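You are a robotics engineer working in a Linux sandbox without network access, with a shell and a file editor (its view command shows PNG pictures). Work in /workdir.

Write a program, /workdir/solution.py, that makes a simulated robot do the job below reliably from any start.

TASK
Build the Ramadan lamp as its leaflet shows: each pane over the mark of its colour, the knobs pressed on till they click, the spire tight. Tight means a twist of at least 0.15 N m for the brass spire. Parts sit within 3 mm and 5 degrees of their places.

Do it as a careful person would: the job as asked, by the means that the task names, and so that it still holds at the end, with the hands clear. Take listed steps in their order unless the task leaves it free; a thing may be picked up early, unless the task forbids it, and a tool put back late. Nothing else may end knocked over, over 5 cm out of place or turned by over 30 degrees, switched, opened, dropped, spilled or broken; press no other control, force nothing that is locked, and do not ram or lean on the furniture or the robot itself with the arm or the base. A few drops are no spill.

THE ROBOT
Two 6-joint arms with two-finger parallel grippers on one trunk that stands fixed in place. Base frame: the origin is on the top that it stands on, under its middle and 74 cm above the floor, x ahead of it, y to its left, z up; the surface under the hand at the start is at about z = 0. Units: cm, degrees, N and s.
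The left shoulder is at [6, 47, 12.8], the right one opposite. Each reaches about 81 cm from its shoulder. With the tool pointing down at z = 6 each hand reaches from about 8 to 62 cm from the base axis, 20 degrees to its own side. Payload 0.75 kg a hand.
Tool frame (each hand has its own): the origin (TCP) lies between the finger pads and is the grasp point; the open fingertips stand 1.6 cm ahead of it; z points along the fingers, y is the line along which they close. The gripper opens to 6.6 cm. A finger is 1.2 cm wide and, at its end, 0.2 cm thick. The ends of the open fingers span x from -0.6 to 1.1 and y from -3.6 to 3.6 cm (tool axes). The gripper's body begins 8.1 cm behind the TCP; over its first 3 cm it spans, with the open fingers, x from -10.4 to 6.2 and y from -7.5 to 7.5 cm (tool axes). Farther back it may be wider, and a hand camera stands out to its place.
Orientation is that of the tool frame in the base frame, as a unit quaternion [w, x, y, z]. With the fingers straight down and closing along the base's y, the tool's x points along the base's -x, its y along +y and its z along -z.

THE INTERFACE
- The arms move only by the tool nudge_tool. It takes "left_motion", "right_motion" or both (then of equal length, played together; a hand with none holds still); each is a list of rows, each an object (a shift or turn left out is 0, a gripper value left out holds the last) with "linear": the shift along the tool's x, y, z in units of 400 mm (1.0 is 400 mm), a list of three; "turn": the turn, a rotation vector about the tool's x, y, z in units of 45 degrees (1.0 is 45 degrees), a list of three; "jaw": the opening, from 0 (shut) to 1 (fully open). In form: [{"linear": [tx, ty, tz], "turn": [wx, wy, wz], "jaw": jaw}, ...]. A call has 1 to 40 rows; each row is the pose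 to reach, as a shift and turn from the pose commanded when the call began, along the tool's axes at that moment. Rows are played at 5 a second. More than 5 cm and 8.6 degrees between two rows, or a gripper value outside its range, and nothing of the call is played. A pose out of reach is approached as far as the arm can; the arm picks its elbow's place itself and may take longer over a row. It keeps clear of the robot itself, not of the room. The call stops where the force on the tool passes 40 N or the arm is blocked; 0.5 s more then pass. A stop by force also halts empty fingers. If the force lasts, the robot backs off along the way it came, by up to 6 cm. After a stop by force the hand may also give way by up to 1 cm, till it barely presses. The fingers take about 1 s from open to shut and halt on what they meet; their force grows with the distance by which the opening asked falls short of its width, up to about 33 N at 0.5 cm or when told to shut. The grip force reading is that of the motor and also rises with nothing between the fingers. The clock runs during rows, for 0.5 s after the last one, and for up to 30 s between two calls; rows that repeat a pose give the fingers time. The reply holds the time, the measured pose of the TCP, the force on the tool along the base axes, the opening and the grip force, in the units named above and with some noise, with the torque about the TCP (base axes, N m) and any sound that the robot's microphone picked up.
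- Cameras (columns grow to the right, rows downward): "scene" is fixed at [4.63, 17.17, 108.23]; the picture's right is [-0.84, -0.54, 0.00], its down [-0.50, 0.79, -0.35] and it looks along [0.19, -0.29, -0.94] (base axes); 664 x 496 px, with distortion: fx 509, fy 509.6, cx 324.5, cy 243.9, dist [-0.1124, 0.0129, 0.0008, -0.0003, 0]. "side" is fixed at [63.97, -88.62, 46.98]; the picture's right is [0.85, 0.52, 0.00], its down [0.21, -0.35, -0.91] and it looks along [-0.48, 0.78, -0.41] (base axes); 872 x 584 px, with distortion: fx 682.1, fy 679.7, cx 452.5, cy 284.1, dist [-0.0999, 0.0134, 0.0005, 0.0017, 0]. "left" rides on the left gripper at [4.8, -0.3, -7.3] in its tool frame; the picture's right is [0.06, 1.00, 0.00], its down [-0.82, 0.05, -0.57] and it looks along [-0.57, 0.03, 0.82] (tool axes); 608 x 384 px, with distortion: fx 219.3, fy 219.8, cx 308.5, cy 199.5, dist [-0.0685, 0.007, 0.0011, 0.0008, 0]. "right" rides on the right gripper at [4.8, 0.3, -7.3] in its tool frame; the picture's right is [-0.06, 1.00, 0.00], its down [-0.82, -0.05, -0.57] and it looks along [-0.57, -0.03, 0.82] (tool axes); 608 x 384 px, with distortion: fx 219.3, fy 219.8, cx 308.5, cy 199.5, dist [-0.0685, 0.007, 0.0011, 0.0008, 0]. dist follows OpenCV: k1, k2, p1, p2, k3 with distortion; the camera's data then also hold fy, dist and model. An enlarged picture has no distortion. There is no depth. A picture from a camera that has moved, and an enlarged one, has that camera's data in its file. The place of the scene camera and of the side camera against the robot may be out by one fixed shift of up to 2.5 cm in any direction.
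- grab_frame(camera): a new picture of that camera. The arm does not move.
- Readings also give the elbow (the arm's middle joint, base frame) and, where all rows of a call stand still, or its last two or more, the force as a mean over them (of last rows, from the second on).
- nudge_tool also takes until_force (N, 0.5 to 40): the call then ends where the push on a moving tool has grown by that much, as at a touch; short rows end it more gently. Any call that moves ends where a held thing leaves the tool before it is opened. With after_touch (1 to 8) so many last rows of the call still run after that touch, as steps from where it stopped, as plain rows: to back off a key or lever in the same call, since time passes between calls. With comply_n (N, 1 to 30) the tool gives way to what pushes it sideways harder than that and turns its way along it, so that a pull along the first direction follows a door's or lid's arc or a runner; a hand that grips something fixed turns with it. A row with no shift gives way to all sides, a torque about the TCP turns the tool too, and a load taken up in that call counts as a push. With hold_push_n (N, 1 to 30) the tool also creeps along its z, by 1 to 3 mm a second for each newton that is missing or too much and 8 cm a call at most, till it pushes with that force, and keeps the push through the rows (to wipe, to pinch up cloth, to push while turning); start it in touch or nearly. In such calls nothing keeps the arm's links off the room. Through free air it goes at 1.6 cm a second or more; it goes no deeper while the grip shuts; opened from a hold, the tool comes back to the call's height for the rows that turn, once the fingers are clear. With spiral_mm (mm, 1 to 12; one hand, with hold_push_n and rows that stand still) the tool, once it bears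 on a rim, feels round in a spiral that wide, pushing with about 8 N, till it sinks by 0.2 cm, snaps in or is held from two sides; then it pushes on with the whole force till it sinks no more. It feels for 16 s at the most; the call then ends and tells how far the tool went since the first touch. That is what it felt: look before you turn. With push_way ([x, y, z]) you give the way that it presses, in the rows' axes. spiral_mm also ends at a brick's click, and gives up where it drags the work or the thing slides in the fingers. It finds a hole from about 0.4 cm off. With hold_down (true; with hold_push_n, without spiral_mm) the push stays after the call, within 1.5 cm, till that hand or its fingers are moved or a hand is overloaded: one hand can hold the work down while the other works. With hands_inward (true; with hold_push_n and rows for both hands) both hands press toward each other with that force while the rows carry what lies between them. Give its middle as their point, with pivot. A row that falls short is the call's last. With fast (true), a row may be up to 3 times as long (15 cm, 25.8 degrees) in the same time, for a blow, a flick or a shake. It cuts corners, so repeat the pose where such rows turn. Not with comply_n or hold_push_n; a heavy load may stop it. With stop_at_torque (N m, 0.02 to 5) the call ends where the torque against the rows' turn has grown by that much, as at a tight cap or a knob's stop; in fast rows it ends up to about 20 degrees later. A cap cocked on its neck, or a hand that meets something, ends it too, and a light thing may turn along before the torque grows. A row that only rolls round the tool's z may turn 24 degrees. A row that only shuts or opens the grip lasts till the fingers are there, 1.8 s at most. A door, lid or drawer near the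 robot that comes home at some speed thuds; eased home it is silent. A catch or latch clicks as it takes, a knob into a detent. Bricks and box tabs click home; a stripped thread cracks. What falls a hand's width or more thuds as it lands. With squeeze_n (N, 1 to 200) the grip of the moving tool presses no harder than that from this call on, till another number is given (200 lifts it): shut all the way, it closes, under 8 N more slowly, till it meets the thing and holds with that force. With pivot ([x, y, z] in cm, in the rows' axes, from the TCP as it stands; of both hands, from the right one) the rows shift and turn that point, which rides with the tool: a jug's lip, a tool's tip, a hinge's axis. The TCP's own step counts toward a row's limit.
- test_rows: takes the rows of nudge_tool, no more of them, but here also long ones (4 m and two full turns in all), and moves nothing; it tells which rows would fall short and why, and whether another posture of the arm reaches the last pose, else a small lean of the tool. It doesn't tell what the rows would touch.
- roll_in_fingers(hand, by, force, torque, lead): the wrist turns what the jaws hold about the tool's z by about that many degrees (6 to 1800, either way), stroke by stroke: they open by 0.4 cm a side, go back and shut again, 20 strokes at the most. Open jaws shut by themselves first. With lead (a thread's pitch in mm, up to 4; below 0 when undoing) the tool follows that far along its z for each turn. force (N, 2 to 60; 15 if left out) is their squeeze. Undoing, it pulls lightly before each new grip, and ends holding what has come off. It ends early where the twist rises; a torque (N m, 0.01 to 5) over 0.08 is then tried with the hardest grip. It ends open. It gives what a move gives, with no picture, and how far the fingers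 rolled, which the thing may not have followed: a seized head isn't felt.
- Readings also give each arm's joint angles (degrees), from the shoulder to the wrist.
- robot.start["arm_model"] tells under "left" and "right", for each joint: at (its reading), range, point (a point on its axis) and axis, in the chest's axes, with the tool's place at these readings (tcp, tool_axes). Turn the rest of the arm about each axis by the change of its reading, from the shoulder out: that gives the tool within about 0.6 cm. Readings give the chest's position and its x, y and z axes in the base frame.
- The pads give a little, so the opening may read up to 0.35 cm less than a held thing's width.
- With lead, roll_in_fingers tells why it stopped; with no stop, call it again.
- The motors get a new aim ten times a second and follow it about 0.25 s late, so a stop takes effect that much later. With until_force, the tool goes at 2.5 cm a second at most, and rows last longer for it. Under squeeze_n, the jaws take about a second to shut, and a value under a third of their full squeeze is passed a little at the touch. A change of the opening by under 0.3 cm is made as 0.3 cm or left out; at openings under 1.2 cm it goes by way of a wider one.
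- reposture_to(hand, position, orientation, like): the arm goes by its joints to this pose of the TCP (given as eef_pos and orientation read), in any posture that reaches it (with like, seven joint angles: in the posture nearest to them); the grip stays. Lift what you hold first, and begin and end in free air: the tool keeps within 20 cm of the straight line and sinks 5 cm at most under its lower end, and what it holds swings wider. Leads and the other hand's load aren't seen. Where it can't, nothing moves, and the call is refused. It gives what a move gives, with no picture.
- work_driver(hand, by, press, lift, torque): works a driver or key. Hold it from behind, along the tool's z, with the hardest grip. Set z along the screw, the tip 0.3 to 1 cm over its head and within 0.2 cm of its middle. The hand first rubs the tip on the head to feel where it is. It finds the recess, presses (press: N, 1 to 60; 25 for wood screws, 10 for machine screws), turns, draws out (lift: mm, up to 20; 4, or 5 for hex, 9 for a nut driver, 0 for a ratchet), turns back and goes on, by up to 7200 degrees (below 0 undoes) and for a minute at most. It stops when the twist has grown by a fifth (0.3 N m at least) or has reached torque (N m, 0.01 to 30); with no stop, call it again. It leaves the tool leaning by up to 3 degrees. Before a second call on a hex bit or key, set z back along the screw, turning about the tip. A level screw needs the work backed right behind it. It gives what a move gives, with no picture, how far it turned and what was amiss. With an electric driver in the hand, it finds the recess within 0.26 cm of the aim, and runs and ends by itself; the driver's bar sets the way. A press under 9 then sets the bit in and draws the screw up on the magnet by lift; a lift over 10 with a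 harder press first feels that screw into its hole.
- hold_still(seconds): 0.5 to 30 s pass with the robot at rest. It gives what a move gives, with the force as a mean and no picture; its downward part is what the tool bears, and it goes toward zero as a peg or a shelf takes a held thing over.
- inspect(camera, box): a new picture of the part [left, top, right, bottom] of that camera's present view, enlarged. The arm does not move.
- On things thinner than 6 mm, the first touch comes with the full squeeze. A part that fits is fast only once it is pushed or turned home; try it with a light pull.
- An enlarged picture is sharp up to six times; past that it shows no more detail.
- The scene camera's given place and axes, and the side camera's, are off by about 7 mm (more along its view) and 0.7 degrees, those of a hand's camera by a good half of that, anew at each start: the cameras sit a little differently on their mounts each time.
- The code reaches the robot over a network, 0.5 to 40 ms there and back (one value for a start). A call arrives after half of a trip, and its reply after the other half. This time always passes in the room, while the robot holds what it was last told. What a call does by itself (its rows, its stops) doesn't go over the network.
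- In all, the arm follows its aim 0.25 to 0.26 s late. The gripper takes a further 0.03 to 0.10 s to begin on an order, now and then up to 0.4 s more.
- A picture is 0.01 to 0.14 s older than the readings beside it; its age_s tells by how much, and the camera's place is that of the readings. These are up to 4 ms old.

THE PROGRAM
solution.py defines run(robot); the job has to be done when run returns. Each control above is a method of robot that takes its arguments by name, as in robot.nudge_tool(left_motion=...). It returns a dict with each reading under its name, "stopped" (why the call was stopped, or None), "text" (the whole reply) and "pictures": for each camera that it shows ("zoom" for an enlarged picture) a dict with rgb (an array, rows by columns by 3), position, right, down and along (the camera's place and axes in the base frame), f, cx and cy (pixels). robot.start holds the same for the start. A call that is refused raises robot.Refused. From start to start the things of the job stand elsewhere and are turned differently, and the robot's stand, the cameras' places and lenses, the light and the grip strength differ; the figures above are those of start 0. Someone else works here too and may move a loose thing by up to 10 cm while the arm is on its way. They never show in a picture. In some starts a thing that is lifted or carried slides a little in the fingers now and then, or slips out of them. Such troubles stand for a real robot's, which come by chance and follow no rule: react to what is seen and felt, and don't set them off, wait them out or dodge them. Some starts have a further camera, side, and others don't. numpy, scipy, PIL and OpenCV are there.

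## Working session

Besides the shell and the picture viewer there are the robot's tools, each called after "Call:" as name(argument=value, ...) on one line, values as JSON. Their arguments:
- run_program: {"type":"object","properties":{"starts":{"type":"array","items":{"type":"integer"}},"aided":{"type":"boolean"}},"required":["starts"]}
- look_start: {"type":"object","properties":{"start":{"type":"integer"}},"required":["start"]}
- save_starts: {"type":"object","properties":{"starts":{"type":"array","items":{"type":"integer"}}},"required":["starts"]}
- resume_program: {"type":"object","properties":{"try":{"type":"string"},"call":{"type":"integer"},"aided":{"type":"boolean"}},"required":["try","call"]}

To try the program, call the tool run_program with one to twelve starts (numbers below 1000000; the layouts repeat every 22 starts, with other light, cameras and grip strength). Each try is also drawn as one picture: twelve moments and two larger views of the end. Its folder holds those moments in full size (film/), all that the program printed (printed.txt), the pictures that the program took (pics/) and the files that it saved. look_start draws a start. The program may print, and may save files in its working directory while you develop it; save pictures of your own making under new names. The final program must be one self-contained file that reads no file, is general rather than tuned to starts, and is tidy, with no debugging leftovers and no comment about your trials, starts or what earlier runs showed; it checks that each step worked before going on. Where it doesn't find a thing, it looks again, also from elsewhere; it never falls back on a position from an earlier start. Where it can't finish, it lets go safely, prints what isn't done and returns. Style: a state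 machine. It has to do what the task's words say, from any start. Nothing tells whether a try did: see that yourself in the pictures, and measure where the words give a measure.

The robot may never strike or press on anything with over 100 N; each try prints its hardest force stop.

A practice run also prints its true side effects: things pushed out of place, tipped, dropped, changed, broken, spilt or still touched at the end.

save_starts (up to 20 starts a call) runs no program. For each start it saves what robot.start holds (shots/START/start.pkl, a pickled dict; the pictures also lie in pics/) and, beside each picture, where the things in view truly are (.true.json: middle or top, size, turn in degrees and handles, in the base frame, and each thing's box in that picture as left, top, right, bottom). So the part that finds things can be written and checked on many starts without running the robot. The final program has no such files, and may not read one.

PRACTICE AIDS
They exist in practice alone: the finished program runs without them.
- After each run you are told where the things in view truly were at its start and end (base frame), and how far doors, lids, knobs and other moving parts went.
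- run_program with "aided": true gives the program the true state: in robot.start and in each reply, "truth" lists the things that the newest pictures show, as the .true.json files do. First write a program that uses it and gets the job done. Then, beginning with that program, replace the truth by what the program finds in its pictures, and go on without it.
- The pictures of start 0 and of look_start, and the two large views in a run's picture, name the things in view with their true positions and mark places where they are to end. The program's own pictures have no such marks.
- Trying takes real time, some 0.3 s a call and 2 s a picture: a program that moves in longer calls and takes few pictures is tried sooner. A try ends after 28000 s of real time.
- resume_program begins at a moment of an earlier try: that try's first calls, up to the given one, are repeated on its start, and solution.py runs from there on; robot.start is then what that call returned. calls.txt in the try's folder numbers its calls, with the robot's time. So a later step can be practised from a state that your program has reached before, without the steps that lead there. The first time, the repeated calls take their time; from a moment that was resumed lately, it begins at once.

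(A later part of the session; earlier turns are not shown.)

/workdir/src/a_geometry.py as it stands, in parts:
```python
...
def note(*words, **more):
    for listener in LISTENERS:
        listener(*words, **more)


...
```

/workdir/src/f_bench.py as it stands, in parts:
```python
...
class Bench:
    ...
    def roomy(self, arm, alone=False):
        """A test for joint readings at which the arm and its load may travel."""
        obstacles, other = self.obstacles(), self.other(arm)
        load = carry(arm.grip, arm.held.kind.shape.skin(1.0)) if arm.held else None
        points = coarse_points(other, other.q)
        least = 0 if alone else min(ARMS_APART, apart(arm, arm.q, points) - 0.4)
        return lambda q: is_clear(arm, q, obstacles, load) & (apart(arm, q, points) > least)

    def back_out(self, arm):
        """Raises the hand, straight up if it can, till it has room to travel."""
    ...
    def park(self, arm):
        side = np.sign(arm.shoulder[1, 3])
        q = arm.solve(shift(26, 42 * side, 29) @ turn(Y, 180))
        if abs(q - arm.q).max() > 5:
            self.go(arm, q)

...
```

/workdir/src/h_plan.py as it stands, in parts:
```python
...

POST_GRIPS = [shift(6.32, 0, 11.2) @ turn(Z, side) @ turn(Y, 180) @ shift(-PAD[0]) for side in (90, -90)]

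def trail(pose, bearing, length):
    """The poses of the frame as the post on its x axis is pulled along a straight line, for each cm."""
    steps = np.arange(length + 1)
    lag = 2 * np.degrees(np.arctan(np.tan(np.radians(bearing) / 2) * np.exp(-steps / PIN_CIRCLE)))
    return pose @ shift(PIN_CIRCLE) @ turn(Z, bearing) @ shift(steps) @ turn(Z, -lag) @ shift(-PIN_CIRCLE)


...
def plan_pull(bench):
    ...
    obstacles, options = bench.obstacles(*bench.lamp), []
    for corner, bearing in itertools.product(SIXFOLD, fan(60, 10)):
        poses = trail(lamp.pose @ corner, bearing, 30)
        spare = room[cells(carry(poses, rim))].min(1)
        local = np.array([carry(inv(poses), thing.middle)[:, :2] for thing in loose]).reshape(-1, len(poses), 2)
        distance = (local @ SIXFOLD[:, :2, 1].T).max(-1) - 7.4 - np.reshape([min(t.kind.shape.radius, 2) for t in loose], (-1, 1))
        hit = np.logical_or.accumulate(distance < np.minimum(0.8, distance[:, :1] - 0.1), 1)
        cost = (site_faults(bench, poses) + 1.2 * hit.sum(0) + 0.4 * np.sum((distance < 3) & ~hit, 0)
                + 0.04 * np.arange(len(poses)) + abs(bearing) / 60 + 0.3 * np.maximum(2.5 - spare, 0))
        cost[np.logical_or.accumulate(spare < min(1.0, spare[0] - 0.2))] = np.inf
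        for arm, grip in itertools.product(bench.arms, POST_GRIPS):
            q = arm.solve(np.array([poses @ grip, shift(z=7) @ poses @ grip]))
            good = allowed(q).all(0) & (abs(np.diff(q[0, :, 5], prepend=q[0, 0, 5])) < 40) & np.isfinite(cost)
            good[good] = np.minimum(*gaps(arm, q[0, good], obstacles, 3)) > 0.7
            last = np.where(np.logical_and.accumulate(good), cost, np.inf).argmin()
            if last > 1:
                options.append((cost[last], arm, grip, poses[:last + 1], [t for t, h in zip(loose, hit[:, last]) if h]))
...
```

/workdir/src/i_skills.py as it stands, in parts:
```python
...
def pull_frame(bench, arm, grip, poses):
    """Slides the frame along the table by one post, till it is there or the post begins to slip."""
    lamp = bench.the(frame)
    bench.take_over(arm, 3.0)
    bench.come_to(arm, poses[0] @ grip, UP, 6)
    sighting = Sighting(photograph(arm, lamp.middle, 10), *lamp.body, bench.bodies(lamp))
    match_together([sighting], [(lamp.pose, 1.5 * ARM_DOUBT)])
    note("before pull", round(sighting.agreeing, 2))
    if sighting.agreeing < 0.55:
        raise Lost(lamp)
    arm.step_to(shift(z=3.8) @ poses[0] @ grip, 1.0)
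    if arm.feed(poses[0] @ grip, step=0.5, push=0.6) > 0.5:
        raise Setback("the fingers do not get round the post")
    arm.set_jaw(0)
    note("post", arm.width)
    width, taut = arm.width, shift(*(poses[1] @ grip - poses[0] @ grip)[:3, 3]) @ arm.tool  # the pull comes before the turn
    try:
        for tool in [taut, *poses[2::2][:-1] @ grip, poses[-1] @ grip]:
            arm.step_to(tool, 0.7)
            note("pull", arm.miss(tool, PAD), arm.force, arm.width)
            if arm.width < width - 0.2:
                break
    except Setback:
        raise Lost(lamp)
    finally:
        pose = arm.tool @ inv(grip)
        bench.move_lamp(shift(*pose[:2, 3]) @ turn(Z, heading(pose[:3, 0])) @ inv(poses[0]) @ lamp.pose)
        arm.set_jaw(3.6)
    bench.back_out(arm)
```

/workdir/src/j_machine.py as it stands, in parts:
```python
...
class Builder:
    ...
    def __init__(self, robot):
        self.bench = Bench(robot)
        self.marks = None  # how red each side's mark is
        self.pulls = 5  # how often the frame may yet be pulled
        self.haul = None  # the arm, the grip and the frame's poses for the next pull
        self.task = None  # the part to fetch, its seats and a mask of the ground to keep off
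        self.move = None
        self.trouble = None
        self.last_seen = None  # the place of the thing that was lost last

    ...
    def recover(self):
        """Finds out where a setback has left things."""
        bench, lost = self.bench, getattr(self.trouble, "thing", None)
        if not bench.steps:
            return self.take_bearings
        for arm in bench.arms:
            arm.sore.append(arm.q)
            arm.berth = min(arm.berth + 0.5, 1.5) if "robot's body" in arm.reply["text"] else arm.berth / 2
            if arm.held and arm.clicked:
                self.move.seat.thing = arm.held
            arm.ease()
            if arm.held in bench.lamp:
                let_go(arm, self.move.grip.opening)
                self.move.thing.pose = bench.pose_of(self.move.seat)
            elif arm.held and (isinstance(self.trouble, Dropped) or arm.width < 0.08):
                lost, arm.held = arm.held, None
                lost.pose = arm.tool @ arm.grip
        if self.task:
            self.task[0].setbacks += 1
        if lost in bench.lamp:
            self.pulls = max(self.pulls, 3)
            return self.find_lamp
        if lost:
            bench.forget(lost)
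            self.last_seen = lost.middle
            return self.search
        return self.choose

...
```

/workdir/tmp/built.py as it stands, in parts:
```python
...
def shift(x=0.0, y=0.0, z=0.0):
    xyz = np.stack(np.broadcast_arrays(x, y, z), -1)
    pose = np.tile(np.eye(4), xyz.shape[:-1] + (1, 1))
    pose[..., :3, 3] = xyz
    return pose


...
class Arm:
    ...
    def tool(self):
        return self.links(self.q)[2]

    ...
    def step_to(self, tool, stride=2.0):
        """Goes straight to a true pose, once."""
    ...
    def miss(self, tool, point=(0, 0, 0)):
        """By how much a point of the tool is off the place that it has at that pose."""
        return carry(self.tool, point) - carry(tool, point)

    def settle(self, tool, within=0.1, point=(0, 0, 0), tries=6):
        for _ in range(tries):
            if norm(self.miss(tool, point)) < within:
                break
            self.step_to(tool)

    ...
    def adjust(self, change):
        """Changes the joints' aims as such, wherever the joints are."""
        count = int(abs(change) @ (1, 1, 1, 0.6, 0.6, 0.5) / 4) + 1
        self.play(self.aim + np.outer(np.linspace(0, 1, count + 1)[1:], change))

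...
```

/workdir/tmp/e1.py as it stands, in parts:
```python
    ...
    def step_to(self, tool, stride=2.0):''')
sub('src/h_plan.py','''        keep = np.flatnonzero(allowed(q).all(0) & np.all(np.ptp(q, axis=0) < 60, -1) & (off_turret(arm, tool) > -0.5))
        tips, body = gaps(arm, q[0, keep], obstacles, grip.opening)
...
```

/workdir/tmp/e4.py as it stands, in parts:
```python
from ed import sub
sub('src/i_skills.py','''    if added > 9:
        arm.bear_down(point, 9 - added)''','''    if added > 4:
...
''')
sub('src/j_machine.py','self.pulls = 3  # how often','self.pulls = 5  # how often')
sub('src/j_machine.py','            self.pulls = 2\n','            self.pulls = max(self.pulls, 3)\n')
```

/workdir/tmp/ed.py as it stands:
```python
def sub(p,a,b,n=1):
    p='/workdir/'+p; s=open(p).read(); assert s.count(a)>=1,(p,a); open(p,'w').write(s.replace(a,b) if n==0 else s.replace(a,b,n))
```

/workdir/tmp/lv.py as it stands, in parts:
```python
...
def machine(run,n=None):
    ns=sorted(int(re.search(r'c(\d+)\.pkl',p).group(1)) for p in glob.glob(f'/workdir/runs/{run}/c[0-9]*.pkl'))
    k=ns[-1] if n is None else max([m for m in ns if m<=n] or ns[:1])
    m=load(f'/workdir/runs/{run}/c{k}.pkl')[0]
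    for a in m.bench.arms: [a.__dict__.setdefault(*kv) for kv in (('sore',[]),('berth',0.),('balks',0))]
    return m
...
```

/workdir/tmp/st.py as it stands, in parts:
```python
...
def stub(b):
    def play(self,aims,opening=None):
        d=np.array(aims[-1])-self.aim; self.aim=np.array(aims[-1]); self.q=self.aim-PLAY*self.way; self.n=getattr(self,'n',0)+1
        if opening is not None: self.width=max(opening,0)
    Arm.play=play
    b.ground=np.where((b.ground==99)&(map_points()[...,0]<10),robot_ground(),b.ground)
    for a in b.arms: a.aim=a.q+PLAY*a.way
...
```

```bash
cd /workdir && cat src/b_arm.py
```

```text
from c_shapes import *

# -------------------------------------------------------------------------------------------- arms

ELBOW, FOREARM, HAND = (5.955, 0.0, 30.0), 30.0, 20.0
LOWEST = np.array([-170, -98, 32, -165, 14, -168])  # keeps off the stops and the singular postures
HIGHEST = np.array([170, 66, 172, 165, 121, 168])
STOPS = np.array([[-174, -103, 12, -174, -104, -174], [174, 69, 177, 174, 125, 174]])
PLAY = np.array([0.1, 0.55, 0.4, 0.1, 0.18, 0.1])  # how far friction lets each joint trail its aim
STIFFNESS = np.array([60, 250, 250, 70, 130, 10])  # N m to the radian
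JAW = 6.6


def links(q):
    """Poses of the elbow, the wrist and the tool against the shoulder."""
    q = np.moveaxis(np.asarray(q, float), -1, 0)
    elbow = turn(Z, q[0]) @ turn(Y, q[1]) @ shift(*ELBOW) @ turn(Y, q[2])
    wrist = elbow @ shift(z=FOREARM) @ turn(Z, q[3]) @ turn(Y, q[4])
    return elbow, wrist, wrist @ turn(Z, q[5]) @ shift(z=HAND)


def joints_for(tool):
    """Joint angles for tool poses against the shoulder; NaN where they are out of reach."""
    wrist = tool[..., :3, 3] - HAND * tool[..., :3, 2]
    upper, offset = np.hypot(ELBOW[0], ELBOW[2]), np.arctan2(ELBOW[0], ELBOW[2])
    with np.errstate(invalid="ignore"):
        bend = np.arccos((norm(wrist) ** 2 - upper ** 2 - FOREARM ** 2) / (2 * upper * FOREARM))
    q1 = heading(wrist)
    q2 = np.degrees(np.arctan2(norm(wrist[..., :2]), wrist[..., 2]) - offset
                    - np.arctan2(FOREARM * np.sin(bend), upper + FOREARM * np.cos(bend)))
    q3 = np.degrees(bend + offset)
    rest = turn(Y, -q2 - q3) @ turn(Z, -q1) @ tool
    q6 = np.degrees(np.arctan2(rest[..., 2, 1], -rest[..., 2, 0]))
    return np.stack([q1, q2, q3, heading(rest[..., :3, 2]), lean(rest), q6], -1)


def displaced(q, change):
    """The joint angles at which the tool stands a small change of pose, in the shoulder's axes, from where it does at q."""
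    return q + np.nan_to_num(wrap(joints_for(change @ links(q)[2]) - q))


def allowed(q):
    """Whether joint angles lie within their limits, with the wrist well out from the turret's axis."""
    outward = FOREARM * (np.sin(np.radians(q[..., 1] + 11)) + np.sin(np.radians(q[..., 1] + q[..., 2])))
    return np.all((q >= LOWEST) & (q <= HIGHEST), -1) & (outward > 7)


def passable(q, route):
    """For each posture on a route from q, whether the arm gets that far with no jump and no joint at its stop."""
    jumps = abs(np.diff(np.vstack([q, route]), axis=0))
    return np.logical_and.accumulate(np.all((jumps < 45) & (route > STOPS[0]) & (route < STOPS[1]), 1))


def weight_on_joints(q):
    """The pattern of gravity's torque on each joint."""
    elbow, wrist, tool = links(q)
    pull = np.cross(tool[..., :3, 2], -UP)
    fore = np.sin(np.radians(q[..., 1] + q[..., 2]))
    pitch = np.sum(pull * elbow[..., :3, 1], -1)
    return np.stack([0 * fore, np.sin(np.radians(q[..., 1] + 11)) + 0.6 * fore + 0.2 * pitch,
                     fore + 0.4 * pitch, np.sum(pull * elbow[..., :3, 2], -1),
                     np.sum(pull * wrist[..., :3, 1], -1),
                     np.sum(np.cross(tool[..., :3, 0], -UP) * tool[..., :3, 2], -1)], -1)


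def balanced(q):
    """Whether the arm leans so far back that its weight no longer takes up the shoulder's play."""
    return weight_on_joints(q)[..., 1] < 0.22


def camera_pose(picture):
    axes = np.transpose([picture["right"], picture["down"], picture["along"]])
    pose = shift(*picture["position"])
    pose[:3, :3] = Rotation.from_matrix(axes).as_matrix()
    return pose


class Dropped(Setback):
    """The held part has left the fingers."""


class Arm:
    """One arm: where it truly is, and how to get it to a pose in spite of sag and friction."""

    def __init__(self, robot, side):
        self.robot, self.side = robot, side
        model = robot.start["arm_model"][side]
        self.shoulder = shift(*np.add(model["point"][1], np.round(robot.start["chest position"], 1)))
        self.signs = np.ones(6)
        self.signs[[0, 3, 5]] = np.sign(model["axis"][0][2])
        self.errors = np.zeros((4, 6))  # of the pose readings, joint zeros, joint sag and camera mount
        self.clicked = self.stirred = False
        self.read(robot.start)
        self.aim, self.way, self.lead = self.q.copy(), np.zeros(6), 0.0
        self.lens = {key: robot.start["pictures"][side][key] for key in ("f", "cx", "cy")}
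        self.lens["size"] = robot.start["pictures"][side]["rgb"].shape[1::-1]
        self.mount = inv(self.as_read(self.q)) @ camera_pose(robot.start["pictures"][side])
        self.sore = []  # postures in which steps have failed lately
        self.berth = 0.0  # kept round the robot's body on top of the usual, since moves there have fallen short
        self.balks = 0  # how many moves in a row have not been played to their end
        self.held = None  # the part in the fingers
        self.grip = None  # its pose in the tool's axes

    def read(self, reply):
        """Takes in a reply; the rounded joint angles are refined by the tool's pose, and q becomes those of the motors."""
        def value(name):
            return np.array(reply[f"{self.side}_{name}"], float)
        pose = shift(*value("eef_pos"))
        pose[:3, :3] = Rotation.from_quat(np.roll(value("orientation"), -1)).as_matrix()
        rough = np.delete(value("joint angles"), 2) * self.signs
        spread = np.repeat([0.008, 0.04], 3)
        fine = rough + least_squares(
            lambda d: np.hstack([d / 0.03, six_of(inv(pose) @ self.shoulder @ links(rough + d)[2]) / spread]), 6, 1)
        self.q = displaced(fine, motion(self.errors[0]))
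        self.width, self.force, self.torque = float(value("gripper_width")), value("wrist_force"), value("wrist_torque")
        self.reply = reply
        for sound in re.findall("snap|click|pop", "".join(re.findall("heard:.*", reply.get("text", "")))):
            self.clicked = sound != "pop"

    def as_read(self, q):
        return self.shoulder @ inv(motion(self.errors[0])) @ links(q)[2]

    def correct(self, errors):
        """Takes on a new estimate of the errors; the arm stays where it is."""
        change = motion(errors[0]) @ inv(motion(self.errors[0]))
        self.q, self.aim, self.errors = displaced(self.q, change), displaced(self.aim, change), errors

    def links(self, q, errors=None):
        """True poses of the elbow, the wrist and the tool at these joint readings."""
        _, zeros, sag, _ = np.moveaxis(self.errors if errors is None else errors, -2, 0)
        return [self.shoulder @ link for link in links(q + zeros + sag * weight_on_joints(q))]

    @property
    def tool(self):
        return self.links(self.q)[2]

    @property
    def bodies(self):
        """The hand as (shape, pose)."""
        tool = self.tool
        return [(PALM, tool)] + [(shape, tool @ pose) for shape, pose in fingers(self.width)]

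    @property
    def eye(self):
        """True pose of the camera in the tool's axes."""
        return self.mount @ motion(self.errors[3])

    def solve(self, tool):
        """Joint readings at which the tool truly has these poses."""
        _, zeros, sag, _ = self.errors
        q = joints_for(inv(self.shoulder) @ tool) - zeros
        return q - sag * weight_on_joints(q - sag * weight_on_joints(q))

    def play(self, aims, opening=None):
        """Sends joint aims as rows of tool poses."""
        for first in range(0, len(aims), 40):
            batch = np.array(aims[first:first + 40])
            steps = six_of(inv(self.as_read(self.aim)) @ self.as_read(batch))
            rows = [{"linear": (s[:3] / 40).tolist(), "turn": (s[3:] / 45).tolist()} for s in steps]
            if opening is not None:
                rows[0]["jaw"] = float(np.clip(opening / JAW, 0, 1))
            self.read(self.robot.nudge_tool(**{f"{self.side}_motion": rows}))
            self.aim, self.stirred = batch[-1], True
            failed = self.reply["stopped"] or "out of reach" in self.reply["text"] and opening is None
            self.balks = self.balks + 1 if failed else 0
            if failed:
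                self.aim, self.way = self.q.copy(), np.zeros(6)
                cause = self.reply["stopped"] or "out of reach"
                raise (Dropped if "left the tool" in cause else Setback)(f"the {self.side} arm was stopped: {cause}")

    def follow(self, route, stride=3.5):
        """Goes through joint readings; the aim leads each joint by its friction."""
        route = np.vstack([self.q, route])
        centre = self.aim - self.q - PLAY * self.way
        aims = [self.aim]
        for here, there in zip(route, route[1:]):
            self.way = np.where(abs(there - here) > 0.06, np.sign(there - here), self.way)
            aims += list(np.linspace(aims[-1], there + centre + PLAY * self.way, 21)[1:])
        poses = self.as_read(np.array(aims))
        steps = six_of(inv(poses[:-1]) @ poses[1:])
        effort = np.cumsum([0, *np.maximum(norm(steps[:, :3]) / stride, norm(steps[:, 3:]) / 7) + 1e-9])
        count = int(effort[-1]) + 1
        marks = np.linspace(0, effort[-1], count + 1)[1:]
        if count > 2:
            marks = np.sort([*marks, 0.3 * marks[0], marks[-1] - 0.3 * marks[0]])
        self.play(np.transpose([np.interp(marks, effort, a) for a in np.transpose(aims)]))

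    def realign(self):
        """In free air the aim lies near the arm; a wide gap shows that the robot has not taken it as it was sent."""
        if norm((self.as_read(self.aim - PLAY * self.way) - self.as_read(self.q))[:3, 3]) > 2:
            self.aim = self.q + PLAY * self.way

    def step_to(self, tool, stride=2.0):
        """Goes straight to a true pose, once."""
        start = self.tool
        count = int(norm(tool[:3, 3] - start[:3, 3]) / 2) + 1
        route = self.solve(between(start, tool, np.linspace(0, 1, count + 1)[1:]))
        if not passable(self.q, route).all():
            raise Setback(f"the {self.side} arm cannot reach on a straight way")
        self.follow(route, stride)

    def miss(self, tool, point=(0, 0, 0)):
        """By how much a point of the tool is off the place that it has at that pose."""
        return carry(self.tool, point) - carry(tool, point)

    def settle(self, tool, within=0.1, point=(0, 0, 0), tries=6):
        for _ in range(tries):
            if norm(self.miss(tool, point)) < within:
                break
            self.step_to(tool)

    def feed(self, tool, way=UP, point=PAD, step=0.15, push=0.4, steer=True, beyond=0.0):
        """Goes to a pose from the side way, in short steps, and up to beyond past it. With steer it keeps a point
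        on its line, else it leaves that to a guide. It ends where it meets something and trails its aim by about
        push; gives the distance left."""
        self.lead = 0.0
        for _ in range(150):
            miss = self.miss(tool, point)
            left, aside = miss @ way, miss - (miss @ way) * way
            if left < 0.04 - beyond or self.lead > np.interp(self.force @ way, [0, 6, 6 + 22 * push], [push + 0.9, push, 0.1]):
                break
            ahead = min(step, left + beyond + 0.02) * (0.35 if steer and norm(aside) > 0.13 else 1)
            goal = shift(*0.4 * aside + (left - ahead) * way) @ tool if steer else shift(*-ahead * way) @ self.tool
            self.step_to(goal, 1.0)
            self.lead += self.miss(goal, point) @ way
        return left

    def adjust(self, change):
        """Changes the joints' aims as such, wherever the joints are."""
        count = int(abs(change) @ (1, 1, 1, 0.6, 0.6, 0.5) / 4) + 1
        self.play(self.aim + np.outer(np.linspace(0, 1, count + 1)[1:], change))

    def ease(self, way=UP):
        """Takes back the push that feed has built up."""
        if self.lead > 0.1:
            self.adjust(np.nan_to_num(self.solve(shift(*self.lead * way) @ self.tool) - self.solve(self.tool)))
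        self.lead = 0.0

    def softness(self, point):
        """How far the joints' aims have to change for each newton that a point of the tool is to exert along x, y and z."""
        places = carry(self.links(self.q + np.vstack([np.zeros(6), 0.01 * np.eye(6)]))[2], point)
        return np.degrees((places[1:] - places[0]).T / 100 / np.radians(0.01) / STIFFNESS)

    def bear_down(self, point, force):
        """Adds to the push that a point of the tool exerts straight down."""
        self.adjust(-force * self.softness(point)[Z])

    def sway(self, point, force):
        """Lets a push circle about its direction, with up to that force sideways, to free what binds."""
        sideways = turn(Z, 40 * np.arange(18))[:, :3, 0] * force * np.sin(np.linspace(0.3, np.pi, 18))[:, None]
        self.play(self.aim + sideways @ self.softness(point))

    def slacken(self):
        """Takes back the lead that the aim has for friction, so that the arm stays where it is."""
        self.adjust(-PLAY * self.way)
        self.way = np.zeros(6)

    def set_jaw(self, opening):
        if abs(opening - self.width) > 0.1:
            self.play([self.aim] * 2, opening)

    def rest(self):
        """Lets the arm come to rest after a move."""
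        if self.stirred:
            self.read(self.robot.hold_still(seconds=0.5))
            self.stirred = False
```

```bash
cd /workdir/tmp && cat st3.py st.py pp.py pu.py pl2b.py lv.py ed.py
```

```text
from lv import *
for run,n in (('046_start19',77),('046_start20',209)):
    m=machine(run,n); b=m.bench
    for a in b.arms:
        q=a.q[None]; o=b.other(a); print(run,a.side,a.q.round(),'tool',a.tool[:3,3].round(1),'allowed',allowed(q),'body',off_body(a,q,a.width).round(1),'gaps',[g.round(1) for g in gaps(a,q,b.obstacles(),a.width)],'apart',apart(a,q,coarse_points(o,o.q)).round(1),'roomy',b.roomy(a)(q),'aim-q',(a.aim-a.q).round(1))
from lv import *
def stub(b):
    def play(self,aims,opening=None):
        d=np.array(aims[-1])-self.aim; self.aim=np.array(aims[-1]); self.q=self.aim-PLAY*self.way; self.n=getattr(self,'n',0)+1
        if opening is not None: self.width=max(opening,0)
    Arm.play=play
    b.ground=np.where((b.ground==99)&(map_points()[...,0]<10),robot_ground(),b.ground)
    for a in b.arms: a.aim=a.q+PLAY*a.way
if __name__=='__main__':
  for balks in (1,2,3,4):
    m=machine('044_start18',1494); b=m.bench; stub(b); a=b.right; a.balks=balks; p=a.tool[:3,3]; t0=time.time(); b.back_out(a); print(balks,(a.tool[:3,3]-p).round(1),off_body(a,a.q[None],a.width),round(time.time()-t0,2))
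  for run,n in (('044_start18',1476),('044_start19',1150),('044_start21',1500),('044_start14',300)):
    m=machine(run,n); b=m.bench; stub(b)
    for t in [t for t in b.loose if t.kind.grips and t.kind.shape is not PANE]:
        t0=time.time()
        try:
            mv=plan(b,t,[s for s in b.seats if s.kind is t.kind and not s.done]); T=t.pose@mv.twin@mv.grip.pose; b.take_over(mv.arm,mv.grip.opening); b.come_to(mv.arm,T,away(T),LOOK); mv.arm.step_to(T); b.back_out(mv.arm); r='ok'
        except HemmedIn:
            arm,tool,stroke=plan_push(b,t); b.take_over(arm,0); b.come_to(arm,tool,UP,2.5); r='push'
        except Setback as e: r=str(e)
        print(t.kind.name[:5],r,'%.0fs'%(time.time()-t0),end='; ')
    print()
  poses=trail(np.eye(4),30,2); print([T.shape for T in [*poses[2::2][:-1]@POST_GRIPS[0],poses[-1]]])
from lv import *
for run,n,xy in (('044_start18',1476,(3.6,-6.8)),('044_start18',1290,(3.6,-6.8)),('040_start5',1000,(8,1)),('044_start21',1500,(-.5,-8.8))):
    m=machine(run,n); b=m.bench; t=min(b.loose,key=lambda t:norm(t.middle[:2]-xy)); t0=time.time()
    try:
        arm,tool,stroke=plan_push(b,t); print(run,t.kind.name,t.middle.round(1),'axis',round(heading(t.pose[:3,2])),arm.side,'tilt',round(180-lean(tool)),carry(tool,PAD).round(1),stroke.round(1),off_body(arm,arm.solve(tool[None]),0),round(time.time()-t0,1))
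    except Setback as e: print(run,t.middle.round(1),e,round(time.time()-t0,1))
from lv import *
for d in sorted(glob.glob('/workdir/runs/04[0-2]_*'),key=lambda d:int(d.split('start')[1])):
    run=d.split('/')[-1]
    if int(d.split('start')[1])<11: continue
    b=machine(run,int(re.search(r'(\d+) \d+s stock',open(d+'/log.txt').read()).group(1))).bench
    for a in b.arms: a.errors[0]=0
    t0=time.time(); s=run+' %s'%b.the(frame).pose[:2,3].round(1)
    for k in range(3):
        p=plan_pull(b)
        if not p: break
        a,g,poses,way=p; b.things=[t for t in b.things if t not in way]
        b.move_lamp(poses[-1]@inv(poses[0])@b.the(frame).pose); s+=' -%s%d/%d-> %s'%(a.side[0],len(poses)-1,len(way),poses[-1,:2,3].round(1))
    P=b.the(frame).pose; print(s,'faults %.1f pane %.1f %.0fs'%(site_faults(b,P),pane_trouble(b,P),time.time()-t0),flush=True)
from lv import *
run='046_start42'
for n,end in ((313,(41.9,-9.3,-104)),(367,(33.6,-5.7,-114)),(393,(31,-5.7,-121)),(417,(28.2,-5.1,-129))):
    ns=sorted(int(re.search(r'c(\d+)\.pkl',p).group(1)) for p in glob.glob(f'/workdir/runs/{run}/c[0-9]*.pkl')); m=machine(run,min(k for k in ns if k>n+12)); P=m.haul[2]
    a=carry(P[0],(PIN_CIRCLE,0,0)); z=carry(P[-1],(PIN_CIRCLE,0,0)); bear=wrap(heading(z-a)-heading(P[0][:3,0]))
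    dy=wrap(end[2]-heading(P[0][:3,0]),60); E=shift(*end[:2])@turn(Z,heading(P[0][:3,0])+dy); s=carry(E,(PIN_CIRCLE,0,0))-a; b2=wrap(heading(s)-heading(P[0][:3,0]))
    L=-norm(s)/np.log(np.tan(np.radians(b2-dy)/2)/np.tan(np.radians(b2)/2))
    print('planned bearing %.0f len %d | post moved %.1f at %.0f, turned %.0f -> trailing length %.1f'%(bear,len(P)-1,norm(s),b2,dy,L))
import sys,json; sys.path.insert(0,'/workdir/dev')
from drive import *
from show import bgr,dots,mont
byref()
def machine(run,n=None):
    ns=sorted(int(re.search(r'c(\d+)\.pkl',p).group(1)) for p in glob.glob(f'/workdir/runs/{run}/c[0-9]*.pkl'))
    k=ns[-1] if n is None else max([m for m in ns if m<=n] or ns[:1])
    m=load(f'/workdir/runs/{run}/c{k}.pkl')[0]
    for a in m.bench.arms: [a.__dict__.setdefault(*kv) for kv in (('sore',[]),('berth',0.),('balks',0))]
    return m
def view(run,n,b,width=6.6,side=None):
    files=sorted(int(os.path.basename(f).split('_')[0]) for f in glob.glob(f'/workdir/runs/{run}/pics/*_zoom.json'))
    calls=[int(l.split()[0]) for l in open(f'/workdir/runs/{run}/calls.txt') if 'inspect' in l][-len(files):]
    n=files[calls.index(n)]
    p=json.load(open(f'/workdir/runs/{run}/pics/{n:03d}_zoom.json')); p['rgb']=cv2.imread(f'/workdir/runs/{run}/pics/{n:03d}_zoom.png')[...,::-1].copy()
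    best=None
    for a in b.arms:
        if side and a.side!=side: continue
        w=a.width; a.width=width; v=View(a,p); a.width=w
        if np.isfinite(v.q).all() and (best is None or norm(v.pose[:3,3]-a.shoulder[:3,3])<norm(best.pose[:3,3]-best.arm.shoulder[:3,3])): best=v
    return best
def sub(p,a,b,n=1):
    p='/workdir/'+p; s=open(p).read(); assert s.count(a)>=1,(p,a); open(p,'w').write(s.replace(a,b) if n==0 else s.replace(a,b,n))
```

```bash
cd /workdir && cat src/e_room.py src/e2_things.py
```

```text
from d_vision import *

# ------------------------------------------------------------------------------- keeping clear

CELL, CORNER, CELLS = 0.2, np.array([-16.0, -76.0]), (440, 760)  # the map's rows run along x
MARGINS = (0.0, 0.2, 0.4, 0.8, 1.4, 2.2)
ROOM = 1.3  # kept round a travelling arm
ARMS_APART = 9.0
PALM_POINTS = PALM.skin(1.8)
FOREARM_POINTS = Shape(box(-2.5, 2.5, -2.5, 2.5, 8, FOREARM + 2)).skin(4.0)


def disc(radius):
    return cv2.getStructuringElement(cv2.MORPH_ELLIPSE, (2 * round(radius / CELL) + 1,) * 2)


def cells(points):
    index = np.clip(np.round((np.nan_to_num(points[..., :2]) - CORNER) / CELL).astype(int), 0, np.subtract(CELLS, 1))
    return index[..., 0], index[..., 1]


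def map_points():
    """x and y of every cell of the map."""
    return np.moveaxis(np.indices(CELLS, np.float32), 0, -1) * CELL + CORNER.astype(np.float32)


def footprint(shape, pose, margin):
    """A mask of the map's cells under a shape and within a margin of it."""
    outline = cv2.convexHull(np.transpose(cells(carry(pose, shape.corners)))[:, ::-1].astype(np.int32))
    return cv2.dilate(cv2.fillConvexPoly(np.zeros(CELLS, np.uint8), outline, 1), disc(margin)) > 0


@lru_cache
def finger_points(width, spacing=0.6):
    return np.vstack([carry(pose, shape.skin(spacing)) for shape, pose in fingers(width)])


class Obstacles:
    """A height map of all that stands on the table."""

    def __init__(self, heights, bodies=()):
        heights = heights.copy()
        for shape, pose in bodies:
            points = carry(pose, shape.skin(0.14))
            np.maximum.at(heights, cells(points), points[:, 2].astype(np.float32))
        heights[heights <= 0] = -9
        self.layers = np.stack([cv2.dilate(heights, disc(margin)) for margin in MARGINS[1:]], -1)

    def gap(self, points):
        """The least distance from each set of points to an obstacle, up to the widest margin."""
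        above = np.maximum(points[..., 2:].astype(np.float32) - self.layers[cells(points)], 0)
        return np.minimum(np.hypot(above.min(-2, initial=99), MARGINS[:-1]).min(-1), MARGINS[-1])


def coarse_points(arm, q):
    """Few points that lie within 3 cm of every part of the hand and the forearm."""
    elbow, _, tool = arm.links(q)
    hand = [(0, 0, z) for z in range(0, -21, -4)] + [(0, y, z) for y in (-5, 5) for z in (-4, -9)] + [(-8, 0, -10), (4, 0, -9)]
    return np.concatenate([carry(tool, hand), carry(elbow, [(0, 0, z) for z in range(0, 30, 5)])], -2)


def gaps(arm, q, obstacles, width):
    """At each of these joint readings, the room round the fingers and round the rest of the arm."""
    tips, body = [np.zeros(0)], [np.zeros(0)]
    for first in range(0, len(q), 200):
        elbow, _, tool = arm.links(q[first:first + 200])
        palm = carry(inv(elbow) @ tool, PALM_POINTS)
        folded = np.any((norm(palm[..., :2]) < 4.2) & (palm[..., 2] < FOREARM - 7.5), -1)
        points = np.concatenate([carry(tool, PALM_POINTS), carry(elbow, FOREARM_POINTS)], -2)
        body.append(np.minimum(obstacles.gap(points), points[..., 2].min(-1)) * ~folded)
        tips.append(obstacles.gap(carry(tool, finger_points(round(width, 1)))))
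    return np.concatenate(tips), np.concatenate(body)


def off_body(arm, q, width):
    """At each of these joint readings, how far the hand keeps from the mast and the turret, beyond what the robot insists on."""
    tool, shoulder, spare = arm.as_read(q), arm.shoulder[:3, 3], np.full(len(q), 9.0)
    points = np.vstack([finger_points(round(width, 1), 1.8), PALM_POINTS])
    for start, axis, radius in (((-0.4, 0, 2.8), (0, 0, 0.1), 6.3), ((1.4, 0, 5), (-20, 0, 57), 2.8),
                                (shoulder - 10.5 * UP, (-8, 0, 0), 11.0), (shoulder, (0, 0, 4), 8.5)):
        near = norm(from_line(tool[:, :3, 3] - start, axis)) < radius + 24
        spare[near] = np.minimum(spare[near], norm(from_line(carry(tool[near], points) - start, axis)).min(-1) - radius)
    return spare - arm.berth


def is_clear(arm, q, obstacles, load):
    """At each of these joint readings, whether the arm and its load have room to travel over the table."""
    q = np.atleast_2d(q)
    clear = allowed(q)
    q = q[clear]
    tool = arm.links(q)[2]
    good = (np.minimum(*gaps(arm, q, obstacles, arm.width)) >= ROOM) & (carry(tool, PAD)[:, 2] >= 3.5)
    good &= off_body(arm, q, arm.width) > 0.5
    if load is not None:
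        points = carry(tool, load)
        good &= (obstacles.gap(points) >= ROOM) & (points[..., 2].min(-1) >= 3)
    clear[clear] = good
    return clear


def apart(arm, q, points):
    """At each of these joint readings, how far the arm's coarse points keep from other points."""
    return norm(coarse_points(arm, q)[..., None, :] - points.reshape(-1, 3)).min((-1, -2), initial=99)


def find_route(starts, goals, clear):
    """Corners of a way in joint space on which clear holds. starts and goals hold the two ends, each followed by
    places above it; failing a way over those, two trees grow toward each other."""
    def free(a, b):
        return clear(np.linspace(a, b, int(abs(b - a).max() / 1.5) + 3)[1:-1]).all()

    start, goal, chance = starts[0], goals[0], np.random.default_rng()
    if free(start, goal):
        return [goal]
    trees = [[[ends[0]]] + [[ends[0], q] for q in ends[1:] if clear(q)[0] and free(ends[0], q)] for ends in (starts, goals)]
    for out, home in sorted(itertools.product(*trees), key=lambda pair: sum(norm(b[-1] - b[0]) for b in pair))[1:]:
        if free(out[-1], home[-1]):
            return (out + home[::-1])[1:]
    for attempt in range(600):
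        grown, waiting = trees[attempt % 2], trees[1 - attempt % 2]
        target = start + (goal - start) * chance.random() + chance.normal((0, -12, -8, 0, 0, 0), (20, 18, 18, 20, 20, 30))
        branch = min(grown, key=lambda b: norm(b[-1] - target))
        target = branch[-1] + (target - branch[-1]) * chance.choice([0.25, 1])
        if clear(target)[0] and free(branch[-1], target):
            grown.append(branch + [target])
            partner = min(waiting, key=lambda b: norm(b[-1] - target))
            if free(target, partner[-1]):
                return (grown[-1] + partner[::-1])[::1 if attempt % 2 == 0 else -1][1:]
    raise Setback("no free way for the arm")
from e_room import *

# ------------------------------------------------------------------------------------------ things


class Rest:
    """One way in which a shape lies on a flat top."""

    def __init__(self, shape, level, tipped=np.eye(4), yaws=(0, 0)):
        """level is the height at which it is looked for, yaws the range of turns that look different."""
        corners = carry(tipped, shape.corners)
        self.pose = shift(*-carry(tipped, shape.middle)[:2], -corners[:, 2].min()) @ tipped
        self.shape, self.level = shape, level
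        step = min(20, np.degrees(0.5 / shape.radius))
        self.yaws = np.linspace(*yaws, int(np.ptp(yaws) / step) + 1, endpoint=False)
        self.few_yaws = np.linspace(*yaws, int(np.ptp(yaws) / 61) + 1, endpoint=False)

    def stencil(self, yaw):
        """Weights for the map's cells: positive within the shape, negative round it."""
        points = carry(turn(Z, yaw) @ self.pose, self.shape.skin(0.14))
        half = int(norm(points[:, :2]).max() / CELL) + 7
        inside = np.zeros((2 * half + 1,) * 2, np.float32)
        inside[tuple(np.round(points[points[:, 2] > self.level - 0.1, :2].T / CELL).astype(int) + half)] = 1
        ring = cv2.dilate(inside, disc(1.0)) - cv2.dilate(inside, disc(0.2))
        return inside / inside.sum() - ring / ring.sum()


@dataclass(eq=False)
class Grip:
    pose: np.ndarray  # of the tool in the part's axes
    width: float
    opening: float
    cost: float
    final: bool  # whether the part may be fitted in this grip
    deeper: float = 0.0  # how much farther the fingers go in where nothing stops them


def grips(point, depth, width, tilts, axes=(np.eye(4),), plays=(1.3, 0.6), cost=0.0, final=180, deeper=0.0):
    """Grips that close along the y of the axes and lean about it, the fingertips reaching depth past the point."""
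    return [Grip(shift(*point) @ base @ turn(Y, 180 + tilt) @ shift(-PAD[0], 0, depth - PAD[2]), width, width + play,
                 cost + (play < 1), abs(tilt) <= final, deeper) for base in axes for tilt in tilts for play in plays]


def fan(widest, step):
    return np.arange(-widest, widest + 1, step)


@dataclass(eq=False)
class Kind:
    name: str
    shape: Shape
    colour: str
    rests: list
    twins: np.ndarray = None  # the turns that leave it as it was
    grips: list = None
    count: int = 1


@dataclass(eq=False)
class Thing:
    kind: Kind
    pose: np.ndarray
    setbacks: int = 0
    rest: np.ndarray = None  # its pose when it was last picked up

    @property
    def middle(self):
        return carry(self.pose, self.kind.shape.middle)

    @property
    def support(self):
        """The height of its lowest point."""
        return carry(self.pose, self.kind.shape.corners)[:, 2].min()

    @property
    def body(self):
        return self.kind.shape, self.pose


def kind_of(name, shape, colour, rests, *more, **options):
    return Kind(name, shape, colour, [Rest(shape, *rest) for rest in rests], *more, **options)


UPRIGHT, LYING = np.eye(4), turn(Y, 90)
ROUND, SIXFOLD, TWOFOLD = (turn(Z, np.arange(0, 360, step)) for step in (15, 60, 180))
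PANE_RESTS = [(8.4, UPRIGHT, (0, 180)), (0.2, turn(X, 90), (0, 180))]
KNOB_TIP = (0, 0, 2.4)
KNOB_PRESSES = [Grip(shift(*KNOB_TIP) @ turn(Y, 180 + tilt) @ shift(-flank), 0, 0, 0, True)  # with a flank of the shut fingers
                for tilt, flank in ((63, -0.79), (-69, 1.27))]
PANE_GRIPS = grips((0, 0, 7.9), 1.0, 0.3, fan(30, 10), plays=[1.8])

leaflet = kind_of("leaflet", LEAFLET, "white", [(0, UPRIGHT, (-20, 20))])
frame = kind_of("frame", FRAME, "brass", [(2.0, UPRIGHT, (0, 60))])
rack = kind_of("rack", RACK, "wood or glass", [(1.1, UPRIGHT, (0, 180))])
board = kind_of("board", BOARD, "wood", [(1.1, UPRIGHT, (0, 180))])
candle = kind_of("candle", CANDLE, "white", [(6.3,), (1.5, LYING, (0, 360))], ROUND,
                 grips((0, 0, 6), 0.9, 3, fan(75, 15)))
red_pane = kind_of("red pane", PANE, "red", PANE_RESTS, TWOFOLD, PANE_GRIPS, count=3)
green_pane = kind_of("green pane", PANE, "green", PANE_RESTS, TWOFOLD, PANE_GRIPS, count=3)
collar = kind_of("collar", COLLAR, "brass", [(0.5, UPRIGHT, (0, 60))], SIXFOLD,
                 grips((0, 5.65, 0.55), 0.35, 2.5, fan(20, 10), TWOFOLD, deeper=0.45))
knob = kind_of("knob", KNOB, "brass", [(0.65, LYING, (0, 360)), (1.1,)], ROUND,
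               grips((0, 0, 1.0), 0.38, 1.3, fan(120, 15), final=75)
               + grips((0, 0, 1.2), 0.42, 2.4, fan(20, 20), turn(X, [90, -90]), cost=2, final=-1)
               + grips((0, 0, 0.75), 0.38, 1.55, [-110, -90, -70, 70, 90, 110], turn(X, [30, -30]), [1.3, 0.7], 3, -1), count=6)
dome = kind_of("dome", DOME, "brass", [(2.0, UPRIGHT, (0, 60)), (4.5, turn(Y, 114.6) @ turn(Z, 30), (0, 360))], SIXFOLD,
               grips((0, 0, 6.45), 0.6, 2.2, fan(70, 10), turn(Z, [0, 15, 30, 45]), plays=[1.5]))
blue_bead = kind_of("blue bead", BLUE_BEAD, "blue", [(1.1,), (1.5, LYING, (0, 360))], ROUND,
                    grips((0, 0, 1.1), 0.55, 3, fan(90, 15)))
white_bead = kind_of("white bead", WHITE_BEAD, "white", [(0.8,), (1.1, LYING, (0, 360))], ROUND,
                     grips((0, 0, 0.8), 0.42, 2.2, fan(90, 15)))
spire = kind_of("spire", SPIRE, "brass", [(1.25, LYING, (0, 360)), (1.1, turn(Y, 112.5), (0, 360)), (1.0,)], ROUND,
                grips((0, 0, 0.76), 0.48, 2.5, np.outer([1, -1], [18, 34, 38, 52, 56, 72, 90, 112]).ravel(), final=-1)
                + grips((0, 0, 0.76), 0.35, 2.5, [0]))
FITTINGS = leaflet, board, rack
KINDS = leaflet, frame, collar, dome, board, rack, red_pane, green_pane, candle, spire, blue_bead, white_bead, knob


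@dataclass(eq=False)
class Seat:
    """The place of a part on the part that guides it."""
    kind: Kind
    base: Kind
    place: np.ndarray
    entry: float  # how far above its place the part meets its guide
    clear: float = 0.0  # and how far above it things that stand beside its way
    thing: Thing = None  # the part that sits there
    fast: bool = False  # whether it has been pressed or screwed on, if it has to be
    done: bool = False

    @property
    def hover(self):
        """How far above its place the part is lined up."""
        return max(self.entry, self.clear) + 0.7


def seats_of_lamp(pane_kinds):
    """The leaflet's steps in their order; within a step the order is free."""
    return [[Seat(candle, frame, shift(z=DECK), 1.26)],
            [Seat(kind, frame, side @ shift(0, PANE_PLANE, DECK), POST_TOP - DECK, PIN_TOP - DECK)
             for kind, side in zip(pane_kinds, SIXFOLD)],
            [Seat(collar, frame, shift(z=POST_TOP), PIN_TOP - POST_TOP)],
            [Seat(knob, frame, corner @ shift(PIN_CIRCLE, 0, POST_TOP + 1), 0.9) for corner in SIXFOLD],
            [Seat(dome, collar, shift(z=0.3), 0.7, 2.0)],
            [Seat(blue_bead, dome, shift(z=7.2), 4.5)],
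            [Seat(white_bead, dome, shift(z=9.4), 2.3)],
            [Seat(spire, dome, shift(z=11), 0.7)]]
```

```bash
cd /workdir/tmp && cat > st4.py <<'EOF'
from st import *
for run,n in (('046_start19',77),('046_start20',209)):
    m=machine(run,n); b=m.bench; stub(b)
    for a in b.arms:
        p=a.tool[:3,3]; r0=b.roomy(a)(a.q[None]); b.back_out(a); r1=b.roomy(a)(a.q[None])
        try: b.park(a); r='parked'
        except Setback as e: r=str(e)
        print(run,a.side,r0,r1,r)
EOF
timeout 500 python st4.py
```

```text
046_start19 left [ True] [ True] parked
046_start19 right [False] [ True] parked
046_start20 left [False] [ True] parked
046_start20 right [ True] [ True] parked
```

```bash
cd /workdir/tmp && cat lg.py; python lg.py 046_start42 290 470 'pull|post|lamp|SETB|state' 150 | head -120
```

```text
"""lg.py RUN [from] [to] [regex]: condensed log"""
import sys,re,glob
for d in sorted(glob.glob('/workdir/runs/%s'%sys.argv[1]) or glob.glob('/workdir/runs/%s*'%sys.argv[1])):
    lo,hi=(int(sys.argv[2]) if len(sys.argv)>2 else 0),(int(sys.argv[3]) if len(sys.argv)>3 else 10**9)
    pat=sys.argv[4] if len(sys.argv)>4 else ''
    print('==',d.split('/')[-1]); n=0
    for l in open(d+'/log.txt'):
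        m=re.match(r'\s*\[?(\d+)',l); n=int(m.group(1)) if m else n
        if lo<=n<=hi and re.search(pat,l):
            l=re.sub(r'^(\d+) \d+s',r'\1',l.strip()); l=re.sub(r'\s+',' ',l).replace('[ ','[').replace(' ]',']').replace('0.','.').replace('-. ','0 ').replace(' . ',' 0 ') if 0 else re.sub(r'(?<!\d)0\.(?=\d)','.',re.sub(r'\s+',' ',l).replace('[ ','[').replace(' ]',']'))
            print(l[:int(sys.argv[5]) if len(sys.argv)>5 else 200])
== 046_start42
299 state deliver
313 state choose
313 state pull
319 before pull .79
331 post 1.44
332 pull [.82 -.48 .02] [6.6 3. .1] 1.44
333 pull [1.39 -.86 -.14] [13.1 5. -.7] 1.54
334 pull [.34 -.64 -.26] [13.2 3.5 -4.2] 1.23
336 state find_lamp
340 lamp [41.92 -9.24 0. -.08 -.03 -44.2] .85
340 state choose
340 state pull
345 before pull .26
345 SETBACK the frame is not where it was
345 state recover
346 state find_lamp
350 lamp [39.84 -9.56 .02 -.03 .02 -42.69] .29
367 state choose
367 state pull
373 before pull .8
383 post 1.47
384 pull [.77 -.55 0.] [-2.1 -9.8 0.] 1.44
385 pull [1.29 -.69 -.13] [1.1 -13.6 -2.4] 1.44
386 pull [.91 -.4 -.08] [5.2 -9.8 -2.] 1.08
388 state find_lamp
393 lamp [33.62 -5.67 .03 -.06 -0. -53.85] .84
393 state choose
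393 state pull
397 before pull .81
407 post 1.44
408 pull [.79 -.53 .01] [-1.9 -8.7 -1.3] 1.44
409 pull [1.54 -.8 -.12] [2. -10.5 -1.8] 1.44
410 pull [1.24 -.5 -.11] [5.4 -9.7 -1.1] 1.12
412 state find_lamp
417 lamp [31.02 -5.62 .01 -.09 -0. -61.01] .86
417 state choose
417 state pull
421 before pull .82
432 post 1.47
433 pull [.73 -.62 .01] [-3.5 -14.1 -1.6] 1.44
434 pull [1.32 -.6 -.19] [.7 -14.3 -2.3] 1.36
435 pull [1.04 -.29 -.17] [5.9 -10.3 -4.2] 1.12
437 state find_lamp
441 lamp [28.27 -5.07 0. -.08 -.02 -68.66] .84
441 state choose
441 state fetch
```

```bash
cd /workdir/tmp && python lg.py 046_start27 1900 2400 'push|locate|SETB|move' 130 | head -70; ls ../runs/046_start27/c2*.pkl | wc -l
```

```text
== 046_start27
1918 locate knob .89 .72 [28.02 -23.26 .64] 90
1918 move right 45 45 seat
1922 locate knob .84 .76 [27.98 -23.22 .63] 89
1990 locate knob .89 .69 [11.26 -23.19 .65] 90
1990 move right 45 45 seat
1995 locate knob .83 .71 [11.18 -23.19 .64] 90
2056 locate knob .9 .78 [8.63 1.58 .64] 90
2056 push left 24 [-.39 2.97 0.]
2078 pushed -.03 [.9 -7.6 -2.7]
2085 locate knob .88 .69 [9.08 4.24 .64] 89
2088 locate knob .86 .7 [9.06 4.24 .64] 90
2088 push left 24 [-1.13 -5.89 0.]
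2115 pushed -.05 [-.8 7.9 3.7]
2123 locate knob .92 .84 [8.35 -.4 .64] 89
2126 locate knob .89 .75 [8.38 -.41 .64] 90
2126 push left 24 [-.48 -4.47 0.]
2151 pushed -.09 [-2. 10.6 3.6]
2157 locate knob .78 .8 [8.74 -2.88 .64] 90
2160 locate knob .81 .86 [8.73 -2.89 .64] 90
2160 push right 24 [-.12 3. 0.]
2180 pushed -.11 [-.8 -6.7 1.7]
2188 locate knob .8 .82 [8.89 -.85 .64] 90
2191 locate knob .82 .83 [8.87 -.86 .65] 90
2191 push left 24 [.27 7.49 0.]
2226 pushed 4.43 [.7 -11.9 6.8]
2235 locate knob .84 .76 [9.17 1.28 .65] 90
2238 locate knob .84 .78 [9.18 1.29 .65] 89
2238 SETBACK there is no way to get at the knob
2241 locate knob .83 .77 [9.17 1.29 .63] 90
2241 SETBACK there is no way to get at the knob
2244 locate knob .86 .77 [9.18 1.31 .64] 89
2244 SETBACK there is no way to get at the knob
2247 locate knob .86 .83 [9.18 1.29 .64] 90
2247 SETBACK there is no way to get at the knob
2250 locate knob .86 .79 [9.16 1.3 .63] 90
2250 SETBACK there is no way to get at the knob
2253 locate knob .83 .78 [9.19 1.28 .64] 90
2253 SETBACK there is no way to get at the knob
16
```

```bash
cd /workdir/tmp && python - <<'EOF'
from ed import sub
sub('src/h_plan.py','''    lag = 2 * np.degrees(np.arctan(np.tan(np.radians(bearing) / 2) * np.exp(-steps / PIN_CIRCLE)))''','''    lag = 2 * np.degrees(np.arctan(np.tan(np.radians(bearing) / 2) * np.exp(-steps / TRAIL)))''')
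sub('src/h_plan.py','''POST_GRIPS = [''','''TRAIL = 8.5  # how far behind a pulled post the frame pivots
POST_GRIPS = [''')
sub('src/h_plan.py','''abs(bearing) / 60 + 0.3''','''(bearing / 45) ** 2 + 0.3''')
sub('src/i_skills.py','''    width, taut = arm.width, shift(*(poses[1] @ grip - poses[0] @ grip)[:3, 3]) @ arm.tool  # the pull comes before the turn
    try:
        for tool in [taut, *poses[2::2][:-1] @ grip, poses[-1] @ grip]:
            arm.step_to(tool, 0.7)
            note("pull", arm.miss(tool, PAD), arm.force, arm.width)
            if arm.width < width - 0.2:
                break
''','''    width, slack = arm.width, arm.aim - arm.q
    try:
        arm.settle(shift(*(poses[1] @ grip - poses[0] @ grip)[:3, 3]) @ arm.tool, 0.6, PAD)  # the pull comes before the turn
        note("taut", arm.miss(poses[1] @ grip, PAD), arm.force, arm.width)
        for tool in [*poses[2::2][:-1] @ grip, poses[-1] @ grip]:
            arm.step_to(tool, 0.7)
            note("pull", arm.miss(tool, PAD), arm.force, arm.width)
            if arm.width < width - 0.2:
                break
        arm.adjust(arm.q + slack - arm.aim)
''')
sub('src/j_machine.py','self.pulls = 5  #','self.pulls = 12  #')
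sub('src/j_machine.py','max(self.pulls, 3)','max(self.pulls, 6)')
EOF
cat pu.py >/dev/null; timeout 550 python pu.py
```

```text
040_start11 [28.2  5.7] -l4/0-> [24.9  7.9] faults 0.8 pane 0.3 3s
042_start12 [29.7 12.4] -l14/1-> [16.9  6.9] faults 0.0 pane 0.2 2s
042_start13 [33.1 13.1] -l9/0-> [26.4  7.9] faults 1.2 pane 0.4 2s
042_start14 [ 34.  -10.7] -r20/3-> [18.6  2. ] -l4/0-> [19.5  5.8] faults 0.0 pane 0.3 4s
042_start15 [15.3 -1.3] -l7/0-> [16.9  5.5] faults 0.0 pane 0.2 2s
042_start16 [34.1  5.3] -l13/1-> [21.3  6.8] faults 0.0 pane 0.2 2s
042_start17 [31.4 12.1] -l4/0-> [28.5  9.3] faults 1.8 pane 0.3 3s
042_start18 [23.4  9.2] faults 1.1 pane 0.2 0s
042_start19 [21.4  5. ] faults 0.7 pane 0.5 0s
041_start22 [29.8  0.2] -l12/2-> [19.   5.1] faults 0.0 pane 0.2 2s
041_start23 [32.2 -1.2] -l16/4-> [17.5  4.8] faults 0.0 pane 0.2 2s
041_start24 [ 38.5 -11.5] -r25/2-> [19.   3.1] -l2/0-> [19.1  5.1] faults 0.0 pane 0.3 5s
041_start25 [19.7  6.8] faults 0.0 pane 0.2 0s
041_start26 [16.8 -1.2] -l7/1-> [16.6  5.8] faults 0.0 pane 0.2 2s
```

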